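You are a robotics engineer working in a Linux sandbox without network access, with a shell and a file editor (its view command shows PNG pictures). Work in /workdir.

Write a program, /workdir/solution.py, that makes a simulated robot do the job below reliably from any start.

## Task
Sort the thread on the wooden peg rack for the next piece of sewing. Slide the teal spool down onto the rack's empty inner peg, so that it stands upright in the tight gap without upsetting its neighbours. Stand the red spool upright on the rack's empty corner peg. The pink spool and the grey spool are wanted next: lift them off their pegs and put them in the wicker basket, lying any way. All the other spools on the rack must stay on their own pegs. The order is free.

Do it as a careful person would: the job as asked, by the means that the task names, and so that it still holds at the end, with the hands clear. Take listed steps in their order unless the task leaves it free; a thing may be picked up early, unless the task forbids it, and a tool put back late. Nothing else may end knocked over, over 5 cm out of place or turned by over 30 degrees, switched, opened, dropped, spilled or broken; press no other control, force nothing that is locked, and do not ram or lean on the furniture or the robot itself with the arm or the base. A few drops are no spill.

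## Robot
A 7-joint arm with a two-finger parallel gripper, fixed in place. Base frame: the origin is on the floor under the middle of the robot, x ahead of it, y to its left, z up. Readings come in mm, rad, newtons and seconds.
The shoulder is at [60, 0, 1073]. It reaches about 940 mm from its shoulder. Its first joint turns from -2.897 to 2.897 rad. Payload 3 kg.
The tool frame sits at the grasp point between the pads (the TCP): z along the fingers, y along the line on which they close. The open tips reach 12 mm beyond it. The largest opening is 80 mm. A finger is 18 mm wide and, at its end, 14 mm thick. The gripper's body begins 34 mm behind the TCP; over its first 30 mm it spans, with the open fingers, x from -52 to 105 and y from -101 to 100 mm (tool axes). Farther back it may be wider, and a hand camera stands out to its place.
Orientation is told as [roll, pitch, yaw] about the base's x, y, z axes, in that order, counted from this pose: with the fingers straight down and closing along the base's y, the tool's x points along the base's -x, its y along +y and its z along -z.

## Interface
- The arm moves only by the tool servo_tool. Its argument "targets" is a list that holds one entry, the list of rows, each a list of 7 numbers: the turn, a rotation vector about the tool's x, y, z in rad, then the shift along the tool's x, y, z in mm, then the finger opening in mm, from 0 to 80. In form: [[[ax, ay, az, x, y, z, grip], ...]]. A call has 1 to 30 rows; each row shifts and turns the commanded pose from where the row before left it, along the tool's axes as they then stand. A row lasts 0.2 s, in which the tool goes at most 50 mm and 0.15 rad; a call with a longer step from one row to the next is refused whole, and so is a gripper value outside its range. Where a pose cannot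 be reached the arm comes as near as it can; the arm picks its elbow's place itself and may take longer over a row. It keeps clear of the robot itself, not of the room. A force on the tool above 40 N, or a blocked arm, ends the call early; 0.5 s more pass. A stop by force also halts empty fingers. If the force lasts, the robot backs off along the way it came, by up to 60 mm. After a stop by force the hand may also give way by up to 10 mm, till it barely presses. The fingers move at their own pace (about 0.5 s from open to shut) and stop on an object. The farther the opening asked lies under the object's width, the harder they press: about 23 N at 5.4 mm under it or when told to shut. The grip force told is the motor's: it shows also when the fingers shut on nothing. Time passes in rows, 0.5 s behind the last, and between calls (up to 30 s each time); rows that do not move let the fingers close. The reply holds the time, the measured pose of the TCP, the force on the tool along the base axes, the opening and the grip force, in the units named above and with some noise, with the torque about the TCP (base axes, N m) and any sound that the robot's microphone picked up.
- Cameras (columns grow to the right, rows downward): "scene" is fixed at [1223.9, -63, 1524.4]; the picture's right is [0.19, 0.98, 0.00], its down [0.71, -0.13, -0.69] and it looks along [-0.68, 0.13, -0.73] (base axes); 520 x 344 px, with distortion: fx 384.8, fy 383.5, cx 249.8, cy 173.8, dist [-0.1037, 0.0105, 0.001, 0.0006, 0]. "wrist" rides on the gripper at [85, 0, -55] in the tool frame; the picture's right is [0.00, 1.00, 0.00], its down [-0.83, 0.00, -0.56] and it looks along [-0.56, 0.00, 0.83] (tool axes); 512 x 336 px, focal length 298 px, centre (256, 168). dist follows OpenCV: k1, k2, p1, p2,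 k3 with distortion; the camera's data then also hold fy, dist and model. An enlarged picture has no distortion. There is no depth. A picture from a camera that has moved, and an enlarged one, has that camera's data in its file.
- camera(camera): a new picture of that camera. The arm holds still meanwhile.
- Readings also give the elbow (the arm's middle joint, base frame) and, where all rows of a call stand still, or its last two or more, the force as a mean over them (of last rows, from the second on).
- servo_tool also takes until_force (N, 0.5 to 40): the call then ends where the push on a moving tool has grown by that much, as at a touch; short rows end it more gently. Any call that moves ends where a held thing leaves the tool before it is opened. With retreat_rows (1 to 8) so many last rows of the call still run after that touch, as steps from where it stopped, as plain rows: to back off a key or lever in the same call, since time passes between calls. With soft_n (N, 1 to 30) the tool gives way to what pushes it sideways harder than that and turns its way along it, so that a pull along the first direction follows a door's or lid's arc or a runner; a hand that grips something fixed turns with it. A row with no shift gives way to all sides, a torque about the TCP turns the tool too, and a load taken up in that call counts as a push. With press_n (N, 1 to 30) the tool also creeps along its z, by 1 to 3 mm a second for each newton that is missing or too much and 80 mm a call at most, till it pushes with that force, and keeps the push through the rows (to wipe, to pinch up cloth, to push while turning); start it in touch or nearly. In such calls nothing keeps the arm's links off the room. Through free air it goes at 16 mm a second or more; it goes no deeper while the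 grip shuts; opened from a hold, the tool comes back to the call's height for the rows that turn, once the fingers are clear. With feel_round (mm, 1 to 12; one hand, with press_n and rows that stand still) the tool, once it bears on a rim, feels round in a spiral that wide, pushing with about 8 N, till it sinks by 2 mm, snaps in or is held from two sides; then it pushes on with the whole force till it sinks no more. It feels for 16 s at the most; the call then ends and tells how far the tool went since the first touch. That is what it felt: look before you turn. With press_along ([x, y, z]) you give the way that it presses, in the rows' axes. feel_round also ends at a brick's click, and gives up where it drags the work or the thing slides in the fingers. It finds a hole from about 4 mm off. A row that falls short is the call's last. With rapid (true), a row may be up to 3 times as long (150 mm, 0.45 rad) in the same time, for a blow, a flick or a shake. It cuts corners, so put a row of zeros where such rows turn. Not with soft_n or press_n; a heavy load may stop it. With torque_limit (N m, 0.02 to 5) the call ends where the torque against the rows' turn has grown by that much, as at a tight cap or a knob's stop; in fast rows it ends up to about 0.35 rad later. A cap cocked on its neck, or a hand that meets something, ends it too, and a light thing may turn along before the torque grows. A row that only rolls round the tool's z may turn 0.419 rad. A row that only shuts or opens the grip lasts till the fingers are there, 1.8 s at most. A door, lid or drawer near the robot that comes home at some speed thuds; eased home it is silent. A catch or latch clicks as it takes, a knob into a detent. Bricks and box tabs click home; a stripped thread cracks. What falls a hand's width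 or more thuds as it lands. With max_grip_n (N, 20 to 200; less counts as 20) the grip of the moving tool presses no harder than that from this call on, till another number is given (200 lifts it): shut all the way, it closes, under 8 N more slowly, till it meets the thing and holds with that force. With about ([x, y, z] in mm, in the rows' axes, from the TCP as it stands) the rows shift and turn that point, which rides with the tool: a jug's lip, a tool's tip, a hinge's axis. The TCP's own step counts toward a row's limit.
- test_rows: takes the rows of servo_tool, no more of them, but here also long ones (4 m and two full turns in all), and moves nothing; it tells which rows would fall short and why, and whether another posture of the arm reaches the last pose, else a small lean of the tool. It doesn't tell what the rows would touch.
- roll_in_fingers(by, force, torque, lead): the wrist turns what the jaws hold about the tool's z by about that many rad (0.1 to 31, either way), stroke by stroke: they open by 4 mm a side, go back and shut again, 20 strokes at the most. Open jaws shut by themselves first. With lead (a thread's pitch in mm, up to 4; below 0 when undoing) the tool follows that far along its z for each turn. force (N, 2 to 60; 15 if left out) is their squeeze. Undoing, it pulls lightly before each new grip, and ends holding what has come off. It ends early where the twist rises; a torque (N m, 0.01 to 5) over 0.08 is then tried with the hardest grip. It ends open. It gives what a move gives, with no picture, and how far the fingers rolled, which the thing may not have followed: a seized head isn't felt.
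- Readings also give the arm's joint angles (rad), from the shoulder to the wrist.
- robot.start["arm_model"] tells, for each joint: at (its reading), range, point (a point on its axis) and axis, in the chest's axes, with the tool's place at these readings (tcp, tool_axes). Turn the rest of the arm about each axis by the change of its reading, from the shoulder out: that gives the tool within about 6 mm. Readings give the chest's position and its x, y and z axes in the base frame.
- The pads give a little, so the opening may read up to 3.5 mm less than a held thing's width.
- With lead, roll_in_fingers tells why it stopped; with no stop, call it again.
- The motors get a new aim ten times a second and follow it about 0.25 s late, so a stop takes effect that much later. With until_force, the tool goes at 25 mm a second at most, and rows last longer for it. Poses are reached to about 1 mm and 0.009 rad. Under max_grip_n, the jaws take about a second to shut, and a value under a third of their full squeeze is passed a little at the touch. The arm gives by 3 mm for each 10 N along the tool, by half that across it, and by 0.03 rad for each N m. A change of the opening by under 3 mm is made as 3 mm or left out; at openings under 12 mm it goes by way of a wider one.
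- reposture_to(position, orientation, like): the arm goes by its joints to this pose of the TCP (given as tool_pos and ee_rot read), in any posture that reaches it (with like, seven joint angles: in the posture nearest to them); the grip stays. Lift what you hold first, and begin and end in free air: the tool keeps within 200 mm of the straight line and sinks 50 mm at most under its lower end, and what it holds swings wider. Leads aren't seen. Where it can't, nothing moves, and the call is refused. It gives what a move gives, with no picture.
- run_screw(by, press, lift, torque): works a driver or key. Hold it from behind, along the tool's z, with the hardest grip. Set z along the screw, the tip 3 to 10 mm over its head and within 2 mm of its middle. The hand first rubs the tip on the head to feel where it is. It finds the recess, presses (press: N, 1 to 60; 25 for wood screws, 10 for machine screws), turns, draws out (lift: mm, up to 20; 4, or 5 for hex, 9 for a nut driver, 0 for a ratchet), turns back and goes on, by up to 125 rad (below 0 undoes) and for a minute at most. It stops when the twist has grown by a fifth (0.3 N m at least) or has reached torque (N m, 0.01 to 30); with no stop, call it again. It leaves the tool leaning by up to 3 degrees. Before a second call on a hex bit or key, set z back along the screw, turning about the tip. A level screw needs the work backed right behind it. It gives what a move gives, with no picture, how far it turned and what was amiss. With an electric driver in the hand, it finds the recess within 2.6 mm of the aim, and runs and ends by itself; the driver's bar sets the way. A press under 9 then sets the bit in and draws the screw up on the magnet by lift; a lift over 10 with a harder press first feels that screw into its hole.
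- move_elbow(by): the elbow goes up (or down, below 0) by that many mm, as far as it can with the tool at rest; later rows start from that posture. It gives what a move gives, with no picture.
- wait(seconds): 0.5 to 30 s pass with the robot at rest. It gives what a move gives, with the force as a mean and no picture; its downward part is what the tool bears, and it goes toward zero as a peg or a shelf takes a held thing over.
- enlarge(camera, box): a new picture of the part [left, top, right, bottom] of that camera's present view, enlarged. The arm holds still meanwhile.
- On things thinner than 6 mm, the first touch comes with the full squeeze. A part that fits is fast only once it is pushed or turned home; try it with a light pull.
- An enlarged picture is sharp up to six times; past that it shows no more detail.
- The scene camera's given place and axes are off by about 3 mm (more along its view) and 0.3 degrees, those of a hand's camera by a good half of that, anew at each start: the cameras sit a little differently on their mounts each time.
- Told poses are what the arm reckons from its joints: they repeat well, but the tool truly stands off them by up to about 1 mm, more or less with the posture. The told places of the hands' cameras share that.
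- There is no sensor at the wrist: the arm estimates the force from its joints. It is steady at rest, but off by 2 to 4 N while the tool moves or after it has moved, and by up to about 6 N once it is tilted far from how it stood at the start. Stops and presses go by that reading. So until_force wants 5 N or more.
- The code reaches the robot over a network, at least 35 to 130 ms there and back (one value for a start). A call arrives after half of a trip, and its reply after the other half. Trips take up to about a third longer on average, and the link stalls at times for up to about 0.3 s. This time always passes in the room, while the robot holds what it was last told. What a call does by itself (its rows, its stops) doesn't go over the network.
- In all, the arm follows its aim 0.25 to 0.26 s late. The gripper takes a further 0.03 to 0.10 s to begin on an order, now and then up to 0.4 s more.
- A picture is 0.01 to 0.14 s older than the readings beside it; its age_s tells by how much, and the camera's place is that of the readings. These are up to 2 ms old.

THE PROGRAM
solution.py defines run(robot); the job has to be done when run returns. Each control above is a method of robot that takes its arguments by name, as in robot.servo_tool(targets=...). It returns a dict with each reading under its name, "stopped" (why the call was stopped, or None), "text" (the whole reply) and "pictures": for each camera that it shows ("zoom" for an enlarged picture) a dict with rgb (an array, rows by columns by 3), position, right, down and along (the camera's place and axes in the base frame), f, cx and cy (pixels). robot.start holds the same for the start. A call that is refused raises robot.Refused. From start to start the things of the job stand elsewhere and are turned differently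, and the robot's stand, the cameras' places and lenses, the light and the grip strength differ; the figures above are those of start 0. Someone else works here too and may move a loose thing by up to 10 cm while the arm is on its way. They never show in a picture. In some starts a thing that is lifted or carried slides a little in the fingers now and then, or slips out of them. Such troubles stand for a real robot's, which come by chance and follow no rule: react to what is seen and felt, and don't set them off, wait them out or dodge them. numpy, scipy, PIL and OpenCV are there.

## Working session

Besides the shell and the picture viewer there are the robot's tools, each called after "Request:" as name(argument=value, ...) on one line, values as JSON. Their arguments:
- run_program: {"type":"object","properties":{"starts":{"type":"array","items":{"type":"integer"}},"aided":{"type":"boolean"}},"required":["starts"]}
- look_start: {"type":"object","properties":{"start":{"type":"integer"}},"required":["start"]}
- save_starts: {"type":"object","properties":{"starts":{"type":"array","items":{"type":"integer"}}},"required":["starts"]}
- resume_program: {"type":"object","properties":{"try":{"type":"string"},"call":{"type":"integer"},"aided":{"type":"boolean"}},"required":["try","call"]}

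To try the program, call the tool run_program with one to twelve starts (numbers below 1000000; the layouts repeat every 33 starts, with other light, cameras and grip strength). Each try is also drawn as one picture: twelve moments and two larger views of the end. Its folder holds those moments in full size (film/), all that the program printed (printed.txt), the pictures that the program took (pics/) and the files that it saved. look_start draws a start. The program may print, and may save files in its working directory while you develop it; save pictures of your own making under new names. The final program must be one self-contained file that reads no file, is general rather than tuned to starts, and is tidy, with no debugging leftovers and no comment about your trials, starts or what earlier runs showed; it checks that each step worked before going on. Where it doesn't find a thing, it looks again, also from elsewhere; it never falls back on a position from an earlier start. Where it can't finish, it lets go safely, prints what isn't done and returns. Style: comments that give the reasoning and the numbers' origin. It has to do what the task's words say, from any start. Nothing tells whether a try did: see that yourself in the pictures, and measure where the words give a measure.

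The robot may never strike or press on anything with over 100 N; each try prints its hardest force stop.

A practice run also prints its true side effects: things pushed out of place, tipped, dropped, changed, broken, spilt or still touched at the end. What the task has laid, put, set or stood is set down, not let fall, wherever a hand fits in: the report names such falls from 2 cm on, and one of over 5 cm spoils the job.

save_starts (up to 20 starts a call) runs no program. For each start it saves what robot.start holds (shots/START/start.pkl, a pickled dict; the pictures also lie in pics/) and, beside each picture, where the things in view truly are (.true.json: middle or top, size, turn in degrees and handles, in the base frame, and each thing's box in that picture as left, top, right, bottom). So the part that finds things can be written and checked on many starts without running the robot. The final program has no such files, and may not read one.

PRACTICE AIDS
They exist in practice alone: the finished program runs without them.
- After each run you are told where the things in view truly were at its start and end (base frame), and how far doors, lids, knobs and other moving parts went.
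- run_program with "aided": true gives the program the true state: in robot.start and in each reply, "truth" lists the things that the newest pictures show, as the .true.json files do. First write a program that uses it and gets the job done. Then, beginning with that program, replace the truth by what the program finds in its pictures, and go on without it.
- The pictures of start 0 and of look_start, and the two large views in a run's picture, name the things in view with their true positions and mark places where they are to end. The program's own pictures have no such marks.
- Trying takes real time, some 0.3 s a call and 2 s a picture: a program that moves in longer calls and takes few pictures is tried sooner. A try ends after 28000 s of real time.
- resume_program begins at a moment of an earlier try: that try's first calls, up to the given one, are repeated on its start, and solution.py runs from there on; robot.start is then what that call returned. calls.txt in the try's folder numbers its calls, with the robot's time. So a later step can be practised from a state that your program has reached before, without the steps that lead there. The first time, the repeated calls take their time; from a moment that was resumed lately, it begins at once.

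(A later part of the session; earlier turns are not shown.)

View /workdir/dev/t.png

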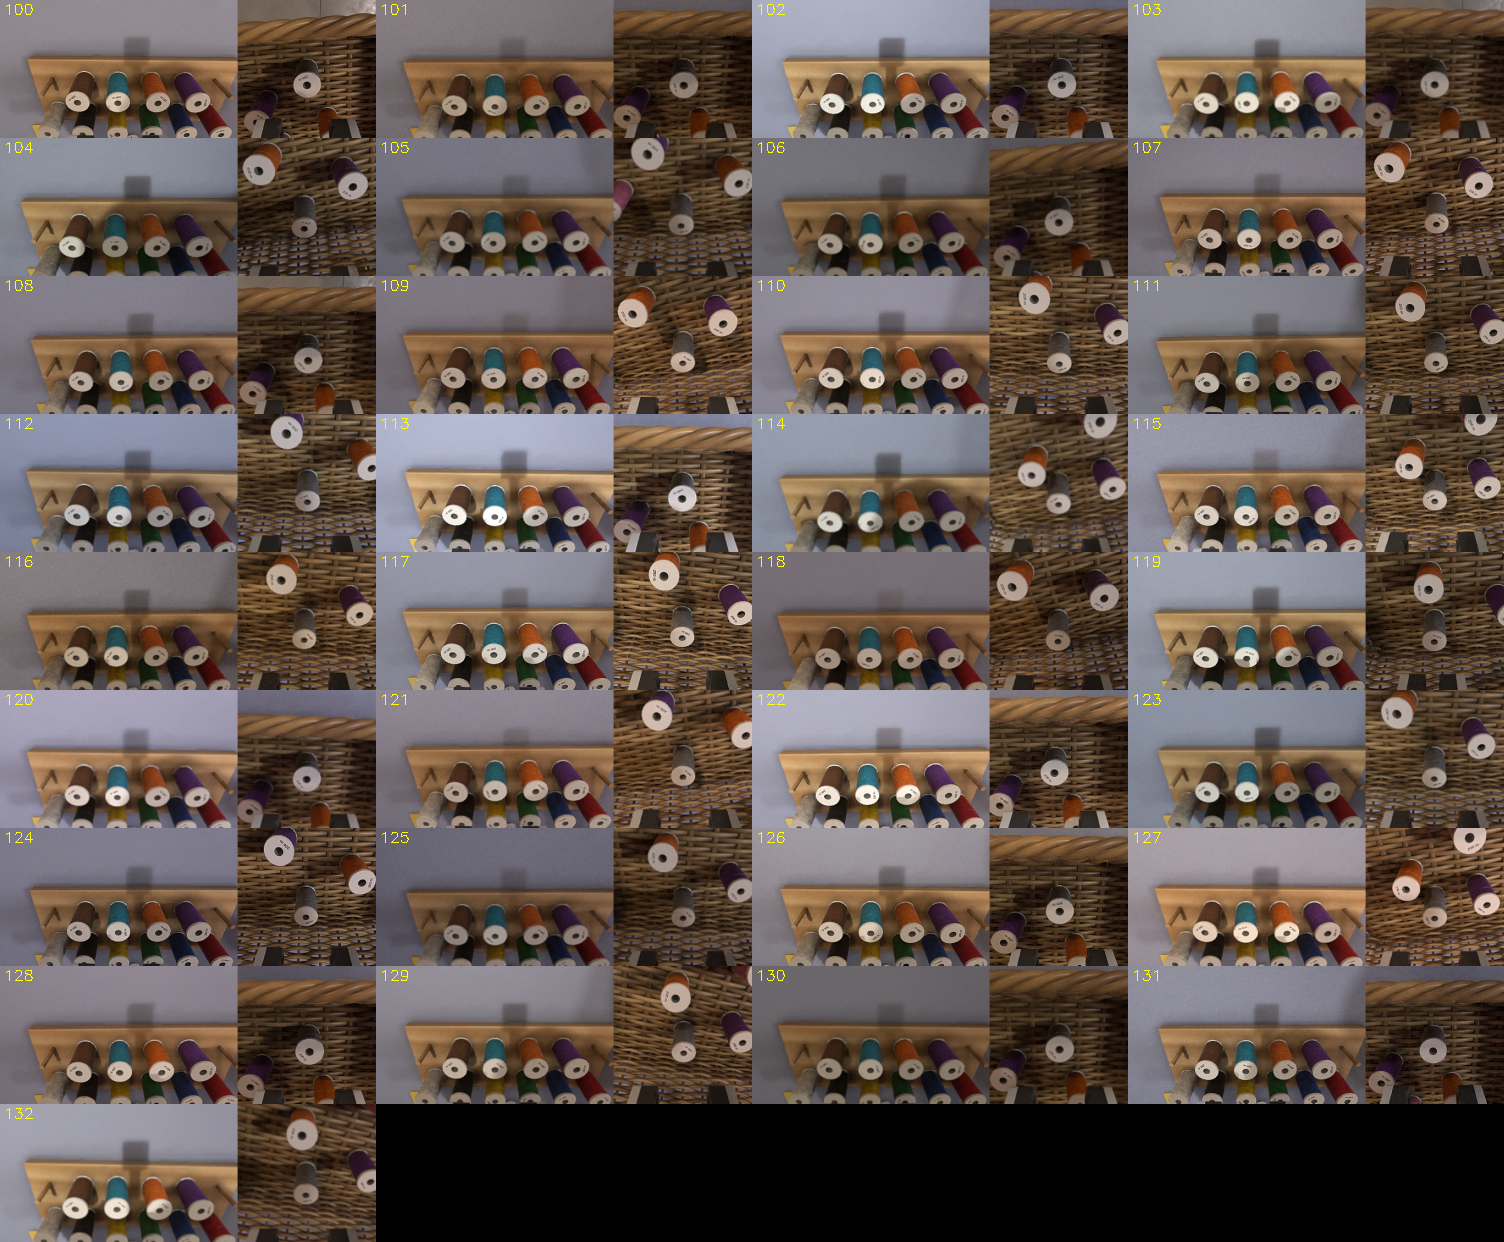

